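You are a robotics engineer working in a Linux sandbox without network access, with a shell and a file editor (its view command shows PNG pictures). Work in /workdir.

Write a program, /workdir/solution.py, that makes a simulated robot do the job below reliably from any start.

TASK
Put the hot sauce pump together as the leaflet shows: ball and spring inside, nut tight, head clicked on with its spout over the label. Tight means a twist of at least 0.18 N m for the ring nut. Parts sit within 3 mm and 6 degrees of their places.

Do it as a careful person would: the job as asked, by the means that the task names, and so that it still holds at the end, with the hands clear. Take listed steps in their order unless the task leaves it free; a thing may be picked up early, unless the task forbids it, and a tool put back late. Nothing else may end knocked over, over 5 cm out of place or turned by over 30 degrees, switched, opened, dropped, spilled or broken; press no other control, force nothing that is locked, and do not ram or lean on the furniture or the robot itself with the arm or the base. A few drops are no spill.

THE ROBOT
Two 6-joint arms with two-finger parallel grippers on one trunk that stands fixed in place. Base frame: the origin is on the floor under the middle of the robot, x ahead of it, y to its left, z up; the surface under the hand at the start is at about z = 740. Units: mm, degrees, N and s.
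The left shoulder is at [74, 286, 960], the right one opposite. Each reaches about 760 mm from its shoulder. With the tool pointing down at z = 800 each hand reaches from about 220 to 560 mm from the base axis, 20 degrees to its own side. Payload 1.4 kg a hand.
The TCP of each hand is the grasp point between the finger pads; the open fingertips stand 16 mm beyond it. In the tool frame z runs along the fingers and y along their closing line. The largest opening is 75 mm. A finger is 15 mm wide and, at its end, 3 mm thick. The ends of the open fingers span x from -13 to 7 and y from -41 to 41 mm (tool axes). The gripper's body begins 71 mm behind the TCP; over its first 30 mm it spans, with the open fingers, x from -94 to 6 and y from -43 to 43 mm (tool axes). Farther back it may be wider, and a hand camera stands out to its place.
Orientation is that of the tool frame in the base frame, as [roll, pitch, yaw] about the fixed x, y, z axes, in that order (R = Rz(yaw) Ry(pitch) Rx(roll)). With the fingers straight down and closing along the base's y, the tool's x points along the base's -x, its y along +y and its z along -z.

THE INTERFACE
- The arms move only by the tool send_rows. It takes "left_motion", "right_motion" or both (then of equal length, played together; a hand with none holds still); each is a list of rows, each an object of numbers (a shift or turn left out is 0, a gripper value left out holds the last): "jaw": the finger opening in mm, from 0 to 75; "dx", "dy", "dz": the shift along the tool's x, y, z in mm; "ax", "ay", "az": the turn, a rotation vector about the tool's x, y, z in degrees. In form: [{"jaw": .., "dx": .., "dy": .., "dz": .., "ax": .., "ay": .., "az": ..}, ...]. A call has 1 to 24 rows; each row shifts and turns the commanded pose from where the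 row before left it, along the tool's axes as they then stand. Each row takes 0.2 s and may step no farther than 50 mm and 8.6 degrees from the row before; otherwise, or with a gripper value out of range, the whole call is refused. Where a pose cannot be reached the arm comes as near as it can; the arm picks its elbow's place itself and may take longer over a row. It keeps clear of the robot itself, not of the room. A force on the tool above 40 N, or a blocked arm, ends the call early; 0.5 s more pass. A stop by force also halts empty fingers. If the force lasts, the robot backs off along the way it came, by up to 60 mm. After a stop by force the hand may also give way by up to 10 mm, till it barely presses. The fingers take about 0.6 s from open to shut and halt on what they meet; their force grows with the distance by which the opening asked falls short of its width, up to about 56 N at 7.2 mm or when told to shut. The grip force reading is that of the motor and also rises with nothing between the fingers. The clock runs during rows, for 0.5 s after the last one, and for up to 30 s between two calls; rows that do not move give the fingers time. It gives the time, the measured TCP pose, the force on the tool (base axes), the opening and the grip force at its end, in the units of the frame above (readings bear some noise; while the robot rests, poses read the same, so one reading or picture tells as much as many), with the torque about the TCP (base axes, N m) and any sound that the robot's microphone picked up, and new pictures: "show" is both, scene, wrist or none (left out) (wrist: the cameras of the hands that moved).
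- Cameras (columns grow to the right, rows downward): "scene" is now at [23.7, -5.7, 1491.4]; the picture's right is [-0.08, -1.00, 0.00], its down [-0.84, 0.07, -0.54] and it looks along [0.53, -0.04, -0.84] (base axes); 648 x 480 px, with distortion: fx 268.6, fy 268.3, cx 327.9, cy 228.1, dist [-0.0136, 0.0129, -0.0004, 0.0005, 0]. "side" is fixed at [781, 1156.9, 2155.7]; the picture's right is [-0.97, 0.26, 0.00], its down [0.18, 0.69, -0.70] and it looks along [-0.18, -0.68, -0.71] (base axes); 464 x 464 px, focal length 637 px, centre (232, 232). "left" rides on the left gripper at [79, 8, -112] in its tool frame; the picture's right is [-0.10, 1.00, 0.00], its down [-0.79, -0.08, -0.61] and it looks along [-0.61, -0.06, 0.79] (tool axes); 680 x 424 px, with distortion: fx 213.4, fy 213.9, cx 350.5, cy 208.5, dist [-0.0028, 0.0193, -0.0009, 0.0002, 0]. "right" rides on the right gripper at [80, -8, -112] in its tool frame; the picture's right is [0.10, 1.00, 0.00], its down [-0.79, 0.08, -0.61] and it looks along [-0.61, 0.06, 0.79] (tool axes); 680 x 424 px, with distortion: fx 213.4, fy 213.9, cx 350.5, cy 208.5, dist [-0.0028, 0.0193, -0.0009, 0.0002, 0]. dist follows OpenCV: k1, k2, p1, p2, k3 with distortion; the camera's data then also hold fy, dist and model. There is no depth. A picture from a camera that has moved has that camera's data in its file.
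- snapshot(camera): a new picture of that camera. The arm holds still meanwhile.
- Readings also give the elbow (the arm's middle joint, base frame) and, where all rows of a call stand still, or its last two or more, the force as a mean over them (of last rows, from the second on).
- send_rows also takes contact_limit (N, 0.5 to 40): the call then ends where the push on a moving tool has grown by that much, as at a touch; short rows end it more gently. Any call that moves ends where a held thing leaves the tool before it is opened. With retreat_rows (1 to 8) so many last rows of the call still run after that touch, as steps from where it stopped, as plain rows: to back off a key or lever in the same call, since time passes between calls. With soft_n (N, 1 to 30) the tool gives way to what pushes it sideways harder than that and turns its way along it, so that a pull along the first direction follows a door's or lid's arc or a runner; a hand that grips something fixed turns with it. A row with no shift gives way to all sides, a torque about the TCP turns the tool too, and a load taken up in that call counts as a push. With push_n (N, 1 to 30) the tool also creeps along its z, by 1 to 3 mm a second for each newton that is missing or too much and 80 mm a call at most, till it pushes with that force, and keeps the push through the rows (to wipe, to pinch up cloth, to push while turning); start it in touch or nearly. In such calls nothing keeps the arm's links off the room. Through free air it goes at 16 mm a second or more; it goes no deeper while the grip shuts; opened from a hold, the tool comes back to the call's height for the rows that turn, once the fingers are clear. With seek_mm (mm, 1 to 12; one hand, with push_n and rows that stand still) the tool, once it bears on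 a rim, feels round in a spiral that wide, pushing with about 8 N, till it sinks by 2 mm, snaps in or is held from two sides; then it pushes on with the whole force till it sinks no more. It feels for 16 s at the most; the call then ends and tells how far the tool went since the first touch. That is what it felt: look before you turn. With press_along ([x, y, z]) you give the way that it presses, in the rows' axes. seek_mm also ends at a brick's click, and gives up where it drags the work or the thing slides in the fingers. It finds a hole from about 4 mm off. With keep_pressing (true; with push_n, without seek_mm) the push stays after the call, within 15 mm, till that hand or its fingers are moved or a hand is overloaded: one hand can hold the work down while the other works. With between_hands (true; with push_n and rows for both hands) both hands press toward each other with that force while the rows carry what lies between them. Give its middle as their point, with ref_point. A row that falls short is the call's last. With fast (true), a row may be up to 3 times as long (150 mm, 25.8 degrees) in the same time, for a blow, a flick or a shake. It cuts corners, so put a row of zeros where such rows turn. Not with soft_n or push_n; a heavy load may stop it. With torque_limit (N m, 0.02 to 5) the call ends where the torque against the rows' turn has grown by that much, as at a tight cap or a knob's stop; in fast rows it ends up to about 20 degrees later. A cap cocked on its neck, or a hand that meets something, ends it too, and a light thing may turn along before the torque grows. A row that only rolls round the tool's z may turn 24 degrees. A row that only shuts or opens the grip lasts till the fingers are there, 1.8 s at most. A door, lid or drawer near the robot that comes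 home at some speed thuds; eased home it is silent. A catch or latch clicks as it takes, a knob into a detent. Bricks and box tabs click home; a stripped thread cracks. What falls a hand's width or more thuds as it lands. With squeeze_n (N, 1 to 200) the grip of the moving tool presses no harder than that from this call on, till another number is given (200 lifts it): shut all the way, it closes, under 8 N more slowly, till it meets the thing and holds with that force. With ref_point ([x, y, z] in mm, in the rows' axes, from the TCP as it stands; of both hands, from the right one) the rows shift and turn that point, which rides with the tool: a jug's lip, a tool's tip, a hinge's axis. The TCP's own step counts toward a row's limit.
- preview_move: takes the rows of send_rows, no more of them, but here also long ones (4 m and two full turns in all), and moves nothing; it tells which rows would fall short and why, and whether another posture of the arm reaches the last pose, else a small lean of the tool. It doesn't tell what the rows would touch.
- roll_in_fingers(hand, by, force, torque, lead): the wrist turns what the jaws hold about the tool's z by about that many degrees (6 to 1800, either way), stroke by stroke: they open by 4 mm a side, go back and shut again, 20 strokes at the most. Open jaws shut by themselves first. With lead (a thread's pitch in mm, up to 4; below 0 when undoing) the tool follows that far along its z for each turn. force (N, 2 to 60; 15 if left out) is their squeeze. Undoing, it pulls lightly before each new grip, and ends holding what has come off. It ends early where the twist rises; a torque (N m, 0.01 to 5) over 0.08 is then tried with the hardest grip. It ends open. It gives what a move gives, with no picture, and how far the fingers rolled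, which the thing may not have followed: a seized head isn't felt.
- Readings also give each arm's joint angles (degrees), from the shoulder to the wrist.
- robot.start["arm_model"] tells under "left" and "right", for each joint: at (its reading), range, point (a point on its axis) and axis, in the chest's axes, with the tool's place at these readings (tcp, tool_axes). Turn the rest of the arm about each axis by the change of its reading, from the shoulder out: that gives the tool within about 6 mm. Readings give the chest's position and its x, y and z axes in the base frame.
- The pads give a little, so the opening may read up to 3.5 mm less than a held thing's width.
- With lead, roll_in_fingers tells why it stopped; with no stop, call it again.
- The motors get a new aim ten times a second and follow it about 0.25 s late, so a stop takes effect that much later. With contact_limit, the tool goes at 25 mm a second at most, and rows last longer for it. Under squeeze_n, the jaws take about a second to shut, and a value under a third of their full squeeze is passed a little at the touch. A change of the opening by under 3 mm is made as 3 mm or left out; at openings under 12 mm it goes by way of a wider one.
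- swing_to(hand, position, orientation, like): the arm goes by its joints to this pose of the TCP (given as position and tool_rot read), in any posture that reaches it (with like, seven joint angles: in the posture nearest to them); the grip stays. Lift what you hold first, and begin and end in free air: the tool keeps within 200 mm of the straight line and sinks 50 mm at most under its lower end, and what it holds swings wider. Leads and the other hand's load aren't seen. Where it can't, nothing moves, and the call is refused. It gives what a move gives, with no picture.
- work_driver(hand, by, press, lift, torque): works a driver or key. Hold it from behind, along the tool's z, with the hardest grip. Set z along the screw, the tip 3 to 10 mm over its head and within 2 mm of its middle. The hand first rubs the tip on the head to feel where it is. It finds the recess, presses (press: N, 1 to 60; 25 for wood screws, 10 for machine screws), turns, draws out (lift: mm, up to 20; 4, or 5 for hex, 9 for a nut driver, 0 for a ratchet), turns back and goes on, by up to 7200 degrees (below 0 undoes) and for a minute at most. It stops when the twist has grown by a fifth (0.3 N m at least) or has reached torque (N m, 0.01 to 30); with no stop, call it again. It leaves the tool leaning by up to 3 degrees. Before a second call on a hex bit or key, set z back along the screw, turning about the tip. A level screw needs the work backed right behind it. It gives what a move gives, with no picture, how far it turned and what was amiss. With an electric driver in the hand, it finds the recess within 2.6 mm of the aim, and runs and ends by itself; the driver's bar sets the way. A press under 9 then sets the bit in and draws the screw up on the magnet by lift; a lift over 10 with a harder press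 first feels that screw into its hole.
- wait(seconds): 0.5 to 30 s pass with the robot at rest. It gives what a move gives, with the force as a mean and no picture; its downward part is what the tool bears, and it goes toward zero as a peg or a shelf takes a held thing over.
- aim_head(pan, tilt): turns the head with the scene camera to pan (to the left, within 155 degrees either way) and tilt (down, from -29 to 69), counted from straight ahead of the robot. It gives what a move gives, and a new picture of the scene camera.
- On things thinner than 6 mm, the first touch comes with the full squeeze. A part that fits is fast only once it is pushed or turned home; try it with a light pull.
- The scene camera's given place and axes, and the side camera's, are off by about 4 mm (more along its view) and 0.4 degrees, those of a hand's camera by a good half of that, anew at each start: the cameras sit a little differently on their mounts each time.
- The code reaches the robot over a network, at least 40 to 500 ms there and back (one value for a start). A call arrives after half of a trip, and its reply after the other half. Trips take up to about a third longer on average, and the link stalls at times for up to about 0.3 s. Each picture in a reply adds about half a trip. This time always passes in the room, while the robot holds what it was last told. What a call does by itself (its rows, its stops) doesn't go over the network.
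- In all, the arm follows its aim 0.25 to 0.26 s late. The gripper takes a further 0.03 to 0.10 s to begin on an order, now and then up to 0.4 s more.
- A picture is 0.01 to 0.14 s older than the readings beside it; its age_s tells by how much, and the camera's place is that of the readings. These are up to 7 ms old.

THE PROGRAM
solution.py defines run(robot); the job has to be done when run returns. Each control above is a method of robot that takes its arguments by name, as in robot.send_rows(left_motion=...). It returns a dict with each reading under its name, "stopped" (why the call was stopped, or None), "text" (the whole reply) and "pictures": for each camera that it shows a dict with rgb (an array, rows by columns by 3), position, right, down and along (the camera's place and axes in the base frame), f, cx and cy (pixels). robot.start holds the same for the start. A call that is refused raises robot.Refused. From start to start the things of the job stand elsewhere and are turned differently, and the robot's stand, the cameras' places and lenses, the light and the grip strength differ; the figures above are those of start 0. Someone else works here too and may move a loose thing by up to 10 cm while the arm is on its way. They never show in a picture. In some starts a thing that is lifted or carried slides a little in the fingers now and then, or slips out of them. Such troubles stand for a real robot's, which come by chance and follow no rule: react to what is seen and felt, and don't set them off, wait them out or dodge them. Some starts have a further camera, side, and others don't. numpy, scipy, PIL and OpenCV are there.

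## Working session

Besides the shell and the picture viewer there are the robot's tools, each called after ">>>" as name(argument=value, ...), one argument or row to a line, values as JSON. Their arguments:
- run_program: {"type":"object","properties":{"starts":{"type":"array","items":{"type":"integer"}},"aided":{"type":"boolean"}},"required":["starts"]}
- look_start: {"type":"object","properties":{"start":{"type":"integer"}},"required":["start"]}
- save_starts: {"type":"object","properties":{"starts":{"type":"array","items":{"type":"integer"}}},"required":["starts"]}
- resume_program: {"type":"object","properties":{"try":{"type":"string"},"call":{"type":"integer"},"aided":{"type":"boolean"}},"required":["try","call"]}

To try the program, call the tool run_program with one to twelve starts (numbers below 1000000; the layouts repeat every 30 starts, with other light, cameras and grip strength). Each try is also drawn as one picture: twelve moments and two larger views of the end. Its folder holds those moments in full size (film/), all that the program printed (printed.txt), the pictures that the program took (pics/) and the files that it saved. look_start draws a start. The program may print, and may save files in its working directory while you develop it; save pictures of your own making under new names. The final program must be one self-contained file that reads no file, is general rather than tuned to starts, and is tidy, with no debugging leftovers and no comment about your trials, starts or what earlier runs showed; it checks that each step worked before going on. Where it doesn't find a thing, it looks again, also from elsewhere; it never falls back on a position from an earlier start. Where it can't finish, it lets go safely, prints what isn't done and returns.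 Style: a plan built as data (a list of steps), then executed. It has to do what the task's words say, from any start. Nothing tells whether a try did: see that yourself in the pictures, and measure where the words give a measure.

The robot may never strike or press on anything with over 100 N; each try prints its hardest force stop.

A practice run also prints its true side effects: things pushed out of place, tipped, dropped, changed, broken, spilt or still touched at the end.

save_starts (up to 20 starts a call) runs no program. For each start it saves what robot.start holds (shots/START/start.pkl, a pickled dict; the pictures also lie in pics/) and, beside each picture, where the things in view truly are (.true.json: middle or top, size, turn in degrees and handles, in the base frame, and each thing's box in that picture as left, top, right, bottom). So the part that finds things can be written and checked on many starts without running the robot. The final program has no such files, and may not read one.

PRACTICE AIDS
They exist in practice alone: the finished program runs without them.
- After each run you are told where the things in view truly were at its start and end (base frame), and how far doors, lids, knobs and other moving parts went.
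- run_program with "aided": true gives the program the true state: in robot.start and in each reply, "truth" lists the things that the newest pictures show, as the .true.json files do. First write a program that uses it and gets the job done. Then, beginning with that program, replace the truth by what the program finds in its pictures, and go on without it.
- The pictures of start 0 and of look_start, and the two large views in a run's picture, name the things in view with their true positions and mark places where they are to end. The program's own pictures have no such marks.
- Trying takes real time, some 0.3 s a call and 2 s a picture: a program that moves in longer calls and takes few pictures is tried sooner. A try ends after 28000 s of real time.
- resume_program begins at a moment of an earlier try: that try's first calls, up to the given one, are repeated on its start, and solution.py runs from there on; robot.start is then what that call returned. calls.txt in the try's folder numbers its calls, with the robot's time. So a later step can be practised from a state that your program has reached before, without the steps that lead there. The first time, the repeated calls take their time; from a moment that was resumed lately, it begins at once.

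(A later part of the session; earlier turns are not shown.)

```bash
cd /workdir && ls && wc -l src/*.py && cat build.sh && cat src/h_plan.py
```

```text
bak
build.sh
dev
pics
runs
shots
solution.py
src
start0
tab.py
v
    92 src/a_geometry.py
   260 src/b_solids.py
   134 src/c_kinematics.py
    99 src/d_parts.py
   205 src/e_view.py
   185 src/f_world.py
   146 src/g_rig.py
   414 src/h_plan.py
    70 src/i_eyes.py
   250 src/j_find.py
   186 src/k_scout.py
   250 src/l_handling.py
   341 src/m_assembly.py
    58 src/n_main.py
  2690 total
#!/bin/bash
# build.sh [dev files...]
cd /workdir; cat src/*.py "$@" > solution.py; python - <<'P'
s=open('/workdir/solution.py').read().rstrip('\n')+'\n'; open('/workdir/solution.py','w').write(s); compile(s,'solution.py','exec'); print(len(s.splitlines()),'lines')
P
# --------------------------------------------------------------------------- choosing grips, places and paths

HEADINGS = np.arange(0.0, 360.0, 5.0)
TILTS = np.r_[-165.0, -150, -140:-120:5, -120:-60:15, -60:40:10, 38:60:3, 63, 68, 75:120:15, 120:141:5, 150:181:15]
PLATFORM = Shape([Block(250, 480, 0, 895, at=frame((-80, 0, 0))), Round(70, 895, 1500)])
EDGE_ROOM = 25.0
SPOTS = np.array([(x, y, TABLE) for x in range(250, 560, 30) for y in range(-450, 361, 30)], float)
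PARKED = np.array([-35.0, -10.0, 95.0, 70.0, 90.0, 0.0])
RAISED = np.array([0.0, 0.0, 72.0, 72.0, 90.0, 0.0])
HOVER = 45.0
LIFT = 35.0


@dataclass
class Margins:
    """What a grip has to leave free: degrees in the joints, and mm to the table, to obstacles and for lifting."""
    joints: float
    table: float
    room: float
    lift: float
    gape: float


AMPLE, TIGHT = Margins(3.5, 2.0, 2.0, LIFT, 1.0), Margins(1.2, 0.0, -3.0, 15.0, 0.5)


@dataclass
class Move:
    """A way to take a thing and to put it down: the tool's pose on it as it is taken, and the tool's at the end."""
    cost: float = math.inf
    hand: str = None
    pinch: Pinch = None
    grip: np.ndarray = None
    tool: np.ndarray = None

    def goal(self):
        return self.tool @ inverse(self.grip)


def cheapest(moves):
    return min([Move(), *moves], key=lambda move: move.cost)


def other_hand(hand):
    return HANDS[hand == HANDS[0]]


def reach_to(hand, points):
    return np.linalg.norm((points - SHOULDER[hand])[..., :2], axis=-1)


def is_fallen(pose):
    return pose[..., 2, 2] < 0.7


def lean_of(tools):
    return np.degrees(np.arccos(np.clip(-tools[..., 2, 2], -1, 1)))


def stance_of(name, pose):
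    return min(KINDS[name].stances, key=lambda stance: abs(abs(stance.tilt) - angle_between(pose[:3, 2], Z)))


def stance_pose(name, stance):
    """The pose of a thing that has its middle over the origin."""
    axes = turn(stance.tilt * X)
    return frame(stance.height * Z - flat(axes[:, 2]) * KINDS[name].height / 2, axes)


def on_table(pose):
    """The pose stood upright on the table."""
    return frame(flat(pose[:3, 3]) + TABLE * Z, swing_onto(pose[:3, 2], Z) @ pose[:3, :3])


def at_rest(name, pose):
    """The pose in which a thing ends when it is let go on the table."""
    return on_table(pose) if stance_of(name, pose).topples else pose


def pad_point(pinch):
    """The middle of the pads in the tool frame."""
    return np.array([np.interp(pinch.depth, (4, 10), (1.0, -2.5)), 0.0, FINGER_TIP - pinch.depth])


def grips_for(pinch):
    """Tool poses in a thing's frame, for each heading and tilt."""
    pad, headings = pad_point(pinch), np.array((90, 270) if pinch.out else HEADINGS)[:, None]
    axes = about(2, headings) @ about(0, (90, -90)) if pinch.endwise else pointing(headings, TILTS)
    too_low = pinch.floor - pinch.height - (axes @ (FINGER_CORNERS - pad).T)[..., 2, :].min(-1)
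    return frames(pinch.point() + np.maximum(too_low, 0)[..., None] * Z - axes @ pad, axes)


def closes_level(poses, grips):
    """Whether the fingers close along a level line, as they must on a fallen thing."""
    return np.abs((poses @ grips)[..., 2, 1]) < np.where(is_fallen(poses), 0.1, 0.9)


def misses_bulges(pinch, grips):
    """Whether the fingers close clear of the thing's wider sections."""
    clear, axes = np.ones(grips.shape[:-2], bool), grips[..., :3, :3]
    for height, aside in itertools.product(pinch.bulges, (-12, 0, 12)):
        offsets = height * Z + aside * np.cross(Z, axes[..., 1]) - grips[..., :3, 3]
        x, _, z = np.moveaxis(np.einsum("...i,...ij", offsets, axes), -1, 0)
        clear &= (z > FINGER_TIP + 2) | (x > FINGER_BACK + 2) | (x < np.interp(-z, -FINGER[:, 0], FINGER[:, 2]) - 2)
    return clear


def rim_grips():
    """Tool poses in the jar's frame that take it by a wall."""
    kind, grips = KINDS[JAR], []
    pot = kind.shape.solids[0]
    half = np.array([pot.half_x, pot.half_y, 0]) - pot.wall / 2
    for out, along in ((X, Y), (-X, Y), (Y, X), (-Y, X)):
        for share, way, tilt in itertools.product(np.arange(-0.6, 0.7, 0.2), (1, -1), (-15, 0, 15, 30, 45, 55, 65, 75)):
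            axes = pointing(bearing(way * along), tilt)
            grips.append(frame(half * (out + share * along) + kind.pinch.height * Z - axes @ pad_point(kind.pinch), axes))
    return np.array(grips)


def wide_opening(pinch):
    return min(OPEN, pinch.width + pinch.gape * max(26, 42 - pinch.width))


def thing_spheres(name, pose):
    """Spheres that cover a thing at this pose."""
    kind = KINDS[name]
    if name == LID:
        spheres = [(x, y, 8, 14) for x in (-46, -23, 0, 23, 46) for y in (-66, -44, -22, 0, 22, 44, 66)]
    elif name == JAR:
        spheres = [(x, y, z, 13) for x in np.linspace(-44, 44, 5) for y in np.linspace(-64, 64, 7) for z in (10, 35, 100)]
    elif name == HEAD:
        spheres = [(0, 0, 15, 20)] + [(0, y, 14, 14) for y in (-30, -52, -74, -94)]
    else:
        r = min(kind.radius, kind.height / 2)
        ring = spokes(6) * (kind.radius - r) if kind.radius > r + 3 else np.zeros((1, 3))
        spheres = [(x, y, z, r) for x, y, _ in ring for z in np.linspace(r, kind.height - r, int(kind.height / r))]
    spheres = np.array(spheres, float)
    return np.c_[carry(pose, spheres[:, :3]), spheres[:, 3]]


def room_around(spheres, obstacles):
    """The least distance from the spheres to the obstacles."""
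    return min([math.inf] + [(shape.distance(carry(inverse(pose), spheres[:, :3])) - spheres[:, 3]).min()
                             for shape, pose, _ in obstacles])


def spaced(hand, stops, pace=26.0):
    """Postures on the way through the stops, a row's length apart."""
    path = [stops[0]]
    for a, b in zip(stops, stops[1:]):
        fine = tool_pose(hand, a + np.linspace(0, 1, 9)[:, None] * (b - a))
        steps = np.abs([gap(p, q) for p, q in zip(fine, fine[1:])]).sum(0)
        count = math.ceil(max(norm(steps[:3]) / pace, norm(steps[3:]) / 6.5, np.abs(b - a).max() / 7))
        path += [a + (b - a) * (i + 1) / count for i in range(count)]
    return np.array(path + [stops[-1]])


class Planner:
    def __init__(self, world):
        self.world, self.margins = world, AMPLE
        self.shunned = {}       # the space in which each lost bulky thing may now stand
        self.failed = []        # the hands and tool poses of the grips that were tried in vain since the last good one

    def daring(self):
        """A planner like this one for things that are hard to get at: it takes them high up, with tight margins."""
        planner = copy.copy(self)
        planner.margins = TIGHT
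        return planner

    def pinches_for(self, name, pose):
        kind, pinches = KINDS[name], stance_of(name, pose).pinches
        if self.margins is TIGHT and kind.height > 15 and not is_fallen(pose):
            pinches = [replace(kind.pinch, height=0.6 * kind.pinch.height + 0.4 * kind.height, depth=5)]
        return [replace(pinch, gape=self.margins.gape) for pinch in pinches]

    def obstacle(self, name, pose=None):
        """A thing's shape, pose and outer radius."""
        kind = KINDS[name]
        return kind.shape, self.world.pose(name) if pose is None else pose, math.hypot(kind.radius, kind.height)

    def obstacles(self, without=None):
        standing = [name for name in self.world.standing() if name != without]
        return [(PLATFORM, np.eye(4), math.inf), *self.shunned.values(), *map(self.obstacle, standing)]

    def clearance(self, hand, postures, spheres, obstacles, other_posture=PARKED, floor=TABLE):
        """The least distance from the arm and its spheres to the table, the obstacles and the other arm."""
        centres, radii = arm_spheres(hand, postures, spheres)
        room = centres[..., 2] - floor
        for shape, pose, reach in obstacles:
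            near = np.linalg.norm(centres - pose[:3, 3], axis=-1) < reach + radii + 40
            if near.any():
                room[near] = np.minimum(room[near], shape.distance(carry(inverse(pose), centres[near])))
        for centre, radius in zip(*arm_spheres(other_hand(hand), other_posture, np.array([(-20, 0, -90, 125.0)]))):
            room = np.minimum(room, np.linalg.norm(centres - centre, axis=-1) - radius)
        return (room - radii).min(-1)

    def costs(self, hand, tools, rise, opening, obstacles, allowed=True):
        """The cost of each tool pose, which must also work when raised and when drawn back."""
        cost = np.full(tools.shape[:-2], np.inf)
        able = allowed & (tools[..., 2, 2] < 0.2)
        variants = [tools[able], frames(tools[able][:, :3, 3] + rise * Z, tools[able][:, :3, :3])]
        variants += [tools[able] @ frame(-back * Z) for back in (HOVER / 2, HOVER)]
        postures = posture_for(hand, np.stack(variants, -3))
        room = room_in_joints(postures).min(-1)
        able[able] = roomy = room > self.margins.joints
        if roomy.any():
            postures, spheres = postures[roomy], hand_spheres(opening)
            spheres[spheres[:, 2] > 5, 3] -= 4
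            above = self.clearance(hand, postures[:, 0], spheres, [])
            clear = np.minimum(self.clearance(hand, postures, spheres, obstacles, floor=-math.inf), 16)
            wrist = np.abs(postures[:, 0] - JOINT_ZERO)
            fair = 60 / np.minimum(room[roomy], 20) + wrist[:, 4] / 12 + wrist[:, 5] / 40 + 20 / np.clip(above, 1, 16)
            fair += 40 / np.maximum(clear.min(-1) + 0.2 * clear.mean(-1), 1) + 5 * np.maximum(2 - clear.min(-1), 0)
            cost[able] = np.where((clear.min(-1) > self.margins.room) & (above > self.margins.table), fair, np.inf)
        for tried_hand, tried in self.failed:
            cost += 5 * (tried_hand == hand) * (np.linalg.norm((tools - tried) * (1, 1, 1, 0.012), axis=(-2, -1)) < 0.5)
        return cost

    def takings(self, name, pose, steepest=180.0, anywhere=False):
        """For each hand and pinch that can take a thing from a pose, or from a like pose anywhere:
        these, the grips and their costs."""
        obstacles, found = self.obstacles(name) + [self.obstacle(name, pose)], []
        for hand, pinch in itertools.product(HANDS, self.pinches_for(name, pose)):
            grips = grips_for(pinch)
            lean = lean_of(pose @ grips)
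            allowed = closes_level(pose, grips) & misses_bulges(pinch, grips) & (lean_of(grips) < steepest + 1) & (lean < 80)
            if anywhere:
                costs = np.where(allowed & (lean < 60), lean / 5, np.inf)
            else:
                costs = lean / 5 + self.costs(hand, pose @ grips, self.margins.lift, wide_opening(pinch), obstacles, allowed)
            if np.isfinite(costs).any():
                found.append((hand, pinch, grips, costs))
        return found

    def best_move(self, name, takings, goals, rise=LIFT):
        """The cheapest way to bring a thing to one of the goals."""
        symmetry, obstacles, moves = KINDS[name].symmetry, self.obstacles(name), []
        for (hand, pinch, grips, pick), goal in itertools.product(takings, goals):
            useful = closes_level(goal, grips) & (np.isfinite(pick) if symmetry else np.isfinite(pick).any(0))
            place = self.costs(hand, goal @ grips, rise, wide_opening(pinch), obstacles, useful)
            spun = np.indices(place.shape)[0] if symmetry else np.broadcast_to(place.argmin(0), place.shape)
            total = pick + np.take_along_axis(place, spun, 0)
            i, j = np.unravel_index(total.argmin(), total.shape)
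            moves.append(Move(total[i, j], hand, pinch, grips[i, j], goal @ grips[spun[i, j], j]))
        return cheapest(moves)

    def free_spots(self, name, stance, hands, reserved=()):
        """Lists of poses in which a thing may be put at one free place each, the handiest places first."""
        obstacles = self.obstacles(name) + list(reserved)
        room = np.min([shape.distance(carry(inverse(pose), SPOTS + z * Z)) for shape, pose, _ in obstacles for z in (7, 100)], 0)
        stretch = np.min([np.abs(reach_to(hand, SPOTS) - 320) for hand in hands], 0)
        cost = np.linalg.norm(SPOTS - self.world.pose(name)[:3, 3], axis=1) / 250 + (stretch / 70) ** 2
        period, taken = 360 if stance.tilt % 180 else KINDS[name].symmetry or 1, []
        for spot in SPOTS[np.argsort(cost + 150 / np.clip(room, 1, 110))]:
            if all(norm(spot - other) > 40 for other in taken) and len(taken) < 40:
                poses = [frame(spot, turn(yaw * Z)) @ stance_pose(name, stance) for yaw in np.arange(0, period, 30)]
                footprints = [thing_spheres(name, at_rest(name, pose)) for pose in poses]
                poses = [pose for pose, spheres in zip(poses, footprints) if room_around(spheres, obstacles) > 22
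                         and (self.world.within_table(spheres) - spheres[:, 3]).min() > EDGE_ROOM]
                if poses:
                    taken.append(spot)
                    yield poses

    def relay(self, name, hands, onward=lambda pose: 0.0, reserved=()):
        """The best move to a free place near these hands; onward gives the cost of going on from there.
        A fallen thing is stood up, or else put so that it can be stood up in the fewest further moves."""
        pose, stances, tried, next_goals = self.world.pose(name), KINDS[name].stances, [], []
        takings = self.takings(name, pose)

        def further(goal):
            if is_fallen(at_rest(name, goal)):
                return self.best_move(name, self.takings(name, goal), next_goals).cost
            return onward(at_rest(name, goal))

        for stance in stances[:stances.index(stance_of(name, pose)) + 1] if takings else ():
            ideal, moves = self.takings(name, frame(TABLE * Z) @ stance_pose(name, stance), anywhere=True), []
            next_goals = list(itertools.islice((goal for goal in tried if self.best_move(name, ideal, [goal]).hand), 30))
            tried = []
            for goals in self.free_spots(name, stance, HANDS if stance.tilt else hands, reserved):
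                tried += goals
                for some in [[goal] for goal in goals] if stance.tilt else [goals]:
                    move = self.best_move(name, takings, some)
                    if move.hand:
                        move.cost += min(further(move.goal()), 100.0) + 0.4 * len(moves)
                        moves.append(move)
                if sum(move.cost < 100 for move in moves) >= 4:
                    break
            if moves:
                return cheapest(moves)
        return Move()

    def resting_place(self, hand, name):
        """A pose on the table to which a hand can bring what it holds."""
        held, obstacles = self.world.nodes[name].pose, self.obstacles()
        for stance in KINDS[name].stances:
            for goals in self.free_spots(name, stance, [hand]):
                spins = (0,) if KINDS[name].symmetry else HEADINGS
                goals = np.array([goal @ frame(axes=turn(spin * Z)) for goal in goals for spin in spins])
                costs = self.costs(hand, goals @ inverse(held), LIFT, OPEN, obstacles, closes_level(goals, inverse(held)))
                if np.isfinite(costs.min()):
                    return goals[costs.argmin()]
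        raise Trouble(f"there is no place to put the {name} down")

    def vantages(self, hand, name, tool, drawback):
        """Tool poses near this one at which the hand's camera has bare table behind the held thing, the best first;
        drawback gives a further cost of a pose."""
        nodes, obstacles, kind = self.world.nodes, self.obstacles(), KINDS[name]
        tools = frames(tool[:3, 3] + np.concatenate([r * spokes(12) for r in (50, 90, 130)]), tool[:3, :3])
        costs = self.costs(hand, tools, 0, OPEN, obstacles)
        for i, pose in enumerate(tools):
            eye, middle = (pose @ nodes[camera_of(hand)].pose)[:3, 3], carry(pose @ nodes[name].pose, kind.height / 2 * Z)
            stretch = np.linspace(1, (eye[2] - TABLE) / (eye[2] - middle[2]), 12)[:, None]
            sight = np.c_[eye + stretch * (middle - eye), stretch * min(kind.radius + 6, 60 if name in BULKY else 30)]
            clutter = max(-room_around(sight, obstacles), EDGE_ROOM + sight[-1, 3] - self.world.within_table(sight[-1]), 0)
            costs[i] += norm(pose[:3, 3] - tool[:3, 3]) / 40 + clutter / 2 + drawback(pose)
        found = []
        for pose in tools[np.argsort(costs)[:np.isfinite(costs).sum()]]:
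            if all(norm(pose[:3, 3] - other[:3, 3]) > 80 for other in found):
                found.append(pose)
        return found[:3] or [tool]

    def jar_path(self):
        """The stops on the jar's cheapest way to where an arm can stand over it, and the parts in that way."""
        pose, others = self.world.pose(JAR), [name for name in self.world.standing() if name != JAR]
        body = thing_spheres(JAR, frame(axes=pose[:3, :3]))
        shifts = np.stack(np.mgrid[-480:61:15, -330:331:15], -1)
        places = pose[:3, 3] + np.dstack([shifts, np.zeros(shifts.shape[:2])])
        centres = places[:, :, None] + body[:, :3]
        room = np.array([(shape.distance(carry(inverse(at), centres)) - body[:, 3]).min(-1)
                         for shape, at, _ in map(self.obstacle, others)])
        start = np.argwhere(~shifts.any(-1))[0]
        hits = room < np.minimum(20, room[:, start[0], start[1]] - 1)[:, None, None]
        crowds = room < np.where([is_fallen(self.world.pose(name)) for name in others], 130, 40)[:, None, None]
        prices = np.array([math.inf if KINDS[name].pinch is None else 1.5 + (name in BULKY) for name in others])
        nearer, farther = np.sort([reach_to(hand, places) for hand in HANDS], 0)
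        comfort = np.maximum(nearer - 350, 0) / 25 + 4 * step_up(farther, 455, 20)
        fit = (nearer > 250) & (nearer < 405) & ((self.world.within_table(centres) - body[:, 3]).min(-1) > EDGE_ROOM)
        best = (math.inf, None, None)
        for end in np.argwhere(fit):
            for stops in ([start, end], [start, (end[0], start[1]), end], [start, (start[0], end[1]), end]):
                line = np.concatenate([np.linspace(a, b, 30) for a, b in zip(stops, stops[1:])])
                cells = line.round().astype(int)
                blocking = hits[:, cells[:, 0], cells[:, 1]].any(1)
                blocking |= crowds[:, end[0], end[1]] & np.isfinite(prices) & (end != start).any()
                steps = 15 * np.linalg.norm(np.diff(line, axis=0), axis=1)
                length = steps @ (1 + np.maximum(nearer[cells[1:, 0], cells[1:, 1]] - 520, 0) / 40)
                cost = comfort[tuple(end)] + length / 120 + 0.6 * (length > 0) * len(stops) + prices[blocking].sum()
                if cost < best[0]:
                    best = (cost, [places[tuple(stop)] for stop in stops], list(itertools.compress(others, blocking)))
        if best[1] is None:
            raise Trouble("the jar cannot be brought within reach")
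        return best[1:]

    def lane(self, stops):
        """Obstacles that keep the jar's way free, and some room round its last stop."""
        axes, pot = self.world.pose(JAR)[:3, :3], KINDS[JAR].shape.solids[0]
        places = [(place, 6) for a, b in zip(stops, stops[1:]) for place in np.linspace(a, b, int(norm(b - a) / 30) + 2)]
        return [(Shape([Block(pot.half_x + room, pot.half_y + room, 0, pot.high)]), frame(place, axes), math.inf)
                for place, room in places + [(stops[-1], 30)]]

    def best_drag(self, end):
        """The best grip on the jar's wall for sliding it toward a place, and how far that grip takes it."""
        pose, grips, pinch, moves = self.world.pose(JAR), rim_grips(), KINDS[JAR].pinch, []
        way, obstacles = flat(end - pose[:3, 3]), self.obstacles(JAR)
        levers = grips[:, :3, 3] @ pose[:3, :3].T
        awkward = np.abs(np.cross(unit(way), levers)[:, 2]) / 25 - levers @ unit(way) / 40 + 12 * (1 + grips[:, 2, 2])
        for hand in HANDS:
            cost = self.costs(hand, pose @ grips, 0, wide_opening(pinch), obstacles + [self.obstacle(JAR)])
            for share in (0.25, 0.5, 0.75, 1.0):
                there = moved(pose, share * way) @ grips
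                cost = np.maximum(cost, self.costs(hand, there, 0, wide_opening(pinch), obstacles, np.isfinite(cost)))
                i = (cost + awkward).argmin()
                moves.append(Move(cost[i] + awkward[i] + 30 * (1 - share), hand, pinch, grips[i], there[i]))
        return cheapest(moves)

    def exits(self, hand, posture):
        """Ways out of a posture, as lists of stops: straight up for a stretch, then some way toward the raised posture."""
        pose = tool_pose(hand, posture)
        rises = posture_for(hand, frames(pose[:3, 3] + np.arange(30, 181, 30)[:, None] * Z, pose[:3, :3]))
        stops = [posture, *itertools.takewhile(lambda rise: room_in_joints(rise) > 0, rises)]
        return [stops[:count] + [stops[count - 1] + share * (RAISED - stops[count - 1]) * (0, 1, 1, 1, 0.5, 0)]
                for count in range(1, len(stops) + 1) for share in (0, 0.15, 0.3, 0.55, 1)]

    def route(self, hand, start, end, opening):
        """Postures that lead from start to end, as directly as leaves room."""
        held, spheres, obstacles = self.world.held_by(hand), hand_spheres(opening), self.obstacles()
        if held:
            spheres = np.r_[spheres, thing_spheres(held, self.world.nodes[held].pose)]
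        ends, other = np.array([start, end]), self.world.posture(other_hand(hand))
        at_ends = np.minimum(self.clearance(hand, ends, spheres, obstacles, other), 28) - 3

        def spare(stops):
            path = spaced(hand, stops)
            away = np.linalg.norm(tool_pose(hand, path)[:, None, :3, 3] - tool_pose(hand, ends)[:, :3, 3], axis=-1)
            needed = np.minimum((at_ends + 0.2 * away).min(1), 28)
            return min((self.clearance(hand, path, spheres, obstacles, other) - needed).min(), 0)

        def length(stops):
            return np.linalg.norm(np.diff(tool_pose(hand, spaced(hand, stops))[:, :3, 3], axis=0), axis=1).sum()

        best, most = [start, end], spare([start, end])
        if most < 0:
            leaving, arriving = ([(length(way), spare(way), way) for way in self.exits(hand, posture)] for posture in ends)
            pairs = sorted(itertools.product(leaving, arriving), key=lambda pair: pair[0][0] + pair[1][0])
            for (_, out_spare, out), (_, in_spare, into) in pairs:
                if min(out_spare, in_spare) > most:
                    room = min(out_spare, in_spare, spare([out[-1], into[-1]]))
                    if room > most:
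                        best, most = out + into[::-1], room
        if most < -12:
            raise Trouble(f"there is no free way for the {hand} arm")
        return spaced(hand, best)[1:]
```

```bash
cd /workdir && cat src/l_handling.py
```

```text
# --------------------------------------------------------------------------- taking, carrying and putting down

IN_HAND = (0.8, 0.25, 0.8, 0.6, 1.5, 1.0)
PUT_DOWN = (3.0, 3.0, 0.15, 0.1, 0.1, 3.0)
DRAGGED = (15.0, 15.0, 0.15, 0.1, 0.1, 6.0)
PICK_TOLERANCE = (1.8, 2.5, 1.6)
JAR_FRICTION = 6.0
LOW_VIEW = 33.0         # with the tool leaning more than this, its camera sees things nearly edge on


def first_in_reach(hand, poses):
    return next((pose for pose in poses if room_in_joints(posture_for(hand, pose)) > 0), poses[-1])


def raised(hand, pose):
    return first_in_reach(hand, [moved(pose, rise * Z) for rise in (80, 65, 50, 30, 0)])


class Handler(Scout):
    def __init__(self, robot):
        super().__init__(robot)
        self.pinch = dict.fromkeys(HANDS)

    def expect(self, hand, name):
        """Make sure that the latest picture, or one from close by, shows a thing where it should be."""
        start = self.rig.target(hand)
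        others = [start @ frame((12, 0, -10)), raised(hand, start @ frame((0, 10, -15)))]
        while self.eyes.scores.get(name, 0) <= GOOD_FIT:
            if not others:
                self.give_lost(name)
            self.settle(hand, others.pop(0), fade=6)

    def give_lost(self, name):
        if self.world.nodes[name].parent is None:
            self.lose(name)
        raise Trouble(f"the {name} is not where it was")

    def holds(self, hand):
        pinch = self.pinch[hand]
        return pinch is not None and max(pinch.width - 5, 0.4 * pinch.width) < self.rig.width(hand) < pinch.width + 3.5

    def close_on(self, name, move):
        """Bring the open fingers round a thing, watching it, and shut them."""
        hand, rig, world = move.hand, self.rig, self.world

        def tool(back=0.0):
            return world.pose(name) @ move.grip @ frame(-back * Z)

        self.planner.failed.append((hand, tool()))
        rig.set_jaw(hand, wide_opening(move.pinch))
        self.go_to(hand, raised(hand, tool(HOVER)) if lean_of(tool()) > LOW_VIEW else tool(HOVER))
        self.expect(hand, name)
        for back in (HOVER, HOVER / 2):
            if norm(gap(rig.target(hand), tool(back))[:3]) > 15:
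                if self.settle(hand, tool(back), fade=10).get(name, 1) < GLIMPSE:
                    self.expect(hand, name)
                    self.settle(hand, tool(back), fade=10)
        for attempt in range(6):
            scores = self.settle(hand, tool(), shake=0.9)
            miss = carry(inverse(world.pose(hand)), tool()[:3, 3])
            self.note("pick miss", miss)
            if scores.get(name, 1) < GLIMPSE:
                self.give_lost(name)
            off = (np.abs(miss) / PICK_TOLERANCE).max() / (1 + 0.15 * attempt + (name == JAR))
            if off < 1:
                break
        if off > 2:
            raise Trouble(f"the fingers do not get round the {name}")
        self.pinch[hand] = move.pinch
        rig.set_jaw(hand, 0, squeeze_n=move.pinch.squeeze)
        rig.hold(hand, 2)
        self.note("grip", rig.width(hand), rig.reply[hand + "_grip_force"])
        if not self.holds(hand):
            self.doubt(name)
            raise Trouble(f"the fingers did not close on the {name}")
        self.planner.failed.clear()

    def pick(self, name, move):
        hand, rig, world = move.hand, self.rig, self.world
        self.close_on(name, move)
        pose, tool = world.pose(name), world.pose(hand)
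        off_middle = carry(inverse(tool) @ pose, move.pinch.point())[1]
        world.put(name, moved(pose, -off_middle * tool[:3, 1]), IN_HAND, hand)
        self.lift(hand, name)

    def lift(self, hand, name):
        """Raise the held thing straight up, until it is clear of all that it was in or on."""
        world, foot = self.world, self.world.pose(name)[:3, 3]
        tops = [world.pose(other)[2, 3] + KINDS[other].height for other in world.standing()
                if norm(flat(world.pose(other)[:3, 3] - foot)) < 20]
        rise = max([LIFT] + [top + 15 - foot[2] for top in tops])
        poses = [moved(self.rig.target(hand), share * rise * Z) for share in np.linspace(1, 0, 11)]
        self.settle(hand, first_in_reach(hand, poses), pace=4, fade=6)
        self.check_hold(hand, name)

    def check_hold(self, hand, name):
        if not self.holds(hand):
            raise Trouble(f"the {name} slipped out of the fingers")

    def shows_held(self, hand, name):
        """Tell whether the latest picture shows how the held thing sits in the fingers."""
        for slack in (0.0, 1.5):
            strict = self.world.cov.copy()
            self.world.slacken(name, slack)
            self.eyes.track(hand, name, closely=True)
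            if self.eyes.scores.get(name, 0) > GOOD_FIT or name == BALL:
                return True
            self.world.cov = strict
        return False

    def inspect(self, hand, name, tool):
        """Look at the held thing from places near a tool pose; tells whether the jar was seen too."""
        rim, held_seen, jar_seen = carry(self.world.pose(JAR), RIM), False, False

        def jar_hidden(pose):
            return 60 * max(0.45 - self.visible(hand, pose, rim).mean(), 0)

        for vantage in self.planner.vantages(hand, name, tool, jar_hidden):
            jar_seen |= self.go_to(hand, vantage).get(self.world.root(JAR), 0) > GOOD_FIT
            self.check_hold(hand, name)
            held_seen = held_seen or self.shows_held(hand, name)
            if held_seen and jar_seen:
                break
        if not held_seen:
            raise Trouble(f"the {name} has slid in the fingers")
        return jar_seen

    def tool_for(self, hand, name, goal):
        """The tool pose that brings the held thing to the goal."""
        return goal @ inverse(self.world.nodes[name].pose)

    def miss(self, name, goal):
        return gap(self.world.pose(name), goal)

    def withdraw(self, hand, distance=HOVER):
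        """Draw the hand back along its fingers, or else straight up, and look."""
        start = self.rig.target(hand)
        ways = [start @ frame(-share * distance * Z) for share in (1, 0.6)] + [moved(start, 0.6 * distance * Z), start]
        self.rig.trim[hand] = np.zeros(6)
        return self.settle(hand, first_in_reach(hand, ways), pace=5, fade=4, shake=0.8)

    def let_go(self, hand, name, pose, spread, parent=None):
        """Open the fingers, draw back, and tell whether the thing is seen at this pose."""
        opening = wide_opening(self.pinch[hand])
        self.rig.set_jaw(hand, min(self.pinch[hand].width + 8, opening))
        self.rig.set_jaw(hand, opening)
        self.pinch[hand] = None
        self.world.put(name, pose, spread, parent)
        return self.withdraw(hand).get(name, 0) > GOOD_FIT

    def set_down(self, hand, name, goal):
        def above(height):
            return moved(goal, height * Z)

        self.go_to(hand, self.tool_for(hand, name, above(LIFT - 5)))
        self.check_hold(hand, name)
        self.eyes.track(hand, name, closely=True)
        self.settle(hand, self.tool_for(hand, name, above(7)), fade=10)
        depth = 0.5
        for _ in range(2):
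            self.rig.ease(hand, self.tool_for(hand, name, above(-depth)), pace=2, shake=0.7, fade=6, show="wrist")
            self.eyes.study(hand)
            self.note("set down", self.miss(name, goal))
            if self.miss(name, goal)[2] < 2:
                break
            depth += self.miss(name, goal)[2]
        if not self.let_go(hand, name, at_rest(name, moved(goal, flat(self.miss(name, goal)))), PUT_DOWN):
            self.expect(hand, name)

    def relay(self, name, hands, **options):
        """Stand a thing at a free place near these hands."""
        move = self.planner.relay(name, hands, **options)
        if not move.hand:
            move = self.planner.daring().relay(name, hands, **options)
        if not move.hand:
            self.doubt(name)
            raise Trouble(f"neither hand can move the {name}")
        self.note("relay", name, move.hand, move.cost, move.goal()[:2, 3], angle_between(move.grip[:3, 2], -Z))
        self.pick(name, move)
        self.set_down(move.hand, name, move.goal())

    def drag_jar(self, end):
        """Slide the jar toward a place, as far as one grip on its wall takes it."""
        rig, world, move = self.rig, self.world, self.planner.best_drag(end)
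        if not move.hand:
            raise Trouble("neither hand can reach the jar")
        hand = move.hand
        self.note("drag", hand, move.cost, move.grip[:3, 3], angle_between(move.grip[:3, 2], -Z), move.goal()[:2, 3])
        self.close_on(JAR, move)
        start, grip = world.pose(hand), inverse(world.pose(hand)) @ world.pose(JAR)
        way = flat(move.goal()[:3, 3] - world.pose(JAR)[:3, 3])
        count, lag = math.ceil(norm(way) / 45), np.zeros(3)
        for step in range(1, count + 2):
            pose = moved(start, min(step / count, 1) * way)
            try:
                rig.ease(hand, pose, pace=5, shake=0.6, fade=2, force=JAR_FRICTION * unit(way) + 0.2 * lag)
            except Trouble:
                rig.anchor(hand)
                break
            behind = gap(pose, world.pose(hand))[:3]
            self.note("dragged", gap(pose, world.pose(hand)), lag, rig.reply[hand + "_wrist_force"])
            lag = np.clip(lag + behind, (-90, -90, -10), (90, 90, 10))
            if (step == count and norm(behind) < 15) or norm(behind) > 45 or norm(lag) > 80 or not self.holds(hand):
                break
        world.put(JAR, on_table(world.pose(hand) @ grip), DRAGGED)
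        rig.goal[hand] = world.posture(hand)
        rig.ease(hand, rig.target(hand), fade=8)
        if not self.let_go(hand, JAR, on_table(world.pose(hand) @ grip), DRAGGED):
            self.expect(hand, JAR)

    def fetch_jar(self):
        """Bring the jar to where an arm can stand over it; parts in its way are stood aside first."""
        for _ in range(12):
            self.locate_all()
            stops, blocking = self.planner.jar_path()
            self.note("jar path", np.array(stops)[:, :2].tolist(), blocking)
            ahead = [stop for stop in stops if norm(stop - self.world.pose(JAR)[:3, 3]) > 20]
            if not ahead:
                return
            if blocking:
                self.relay(blocking[0], HANDS, reserved=self.planner.lane(stops))
            else:
                self.drag_jar(ahead[0])
        raise Trouble("the jar does not come within reach")

    def put_back(self, hand, name):
        """Try to stand what a hand holds at a free place; tells whether it is out of the hand and known."""
        for _ in range(2):
            if self.world.held_by(hand) and self.holds(hand):
                try:
                    self.rig.anchor(hand)
                    self.lift(hand, name)
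                    self.set_down(hand, name, self.planner.resting_place(hand, name))
                    return True
                except Trouble as trouble:
                    print(f"putting the {name} back: {trouble}")
        return False

    def recover(self):
        """After trouble: put down what is still held, and take the hands out of the way."""
        for hand in HANDS:
            self.rig.hold(hand)
            if not self.put_back(hand, self.world.held_by(hand)) and not self.is_parked(hand):
                if self.world.held_by(hand):
                    self.lose(self.world.held_by(hand))
                if self.pinch[hand]:
                    self.rig.set_jaw(hand, max(wide_opening(self.pinch[hand]), self.rig.width(hand) + 8))
                self.pinch[hand] = None
                self.withdraw(hand)
                self.rig.anchor(hand)
```

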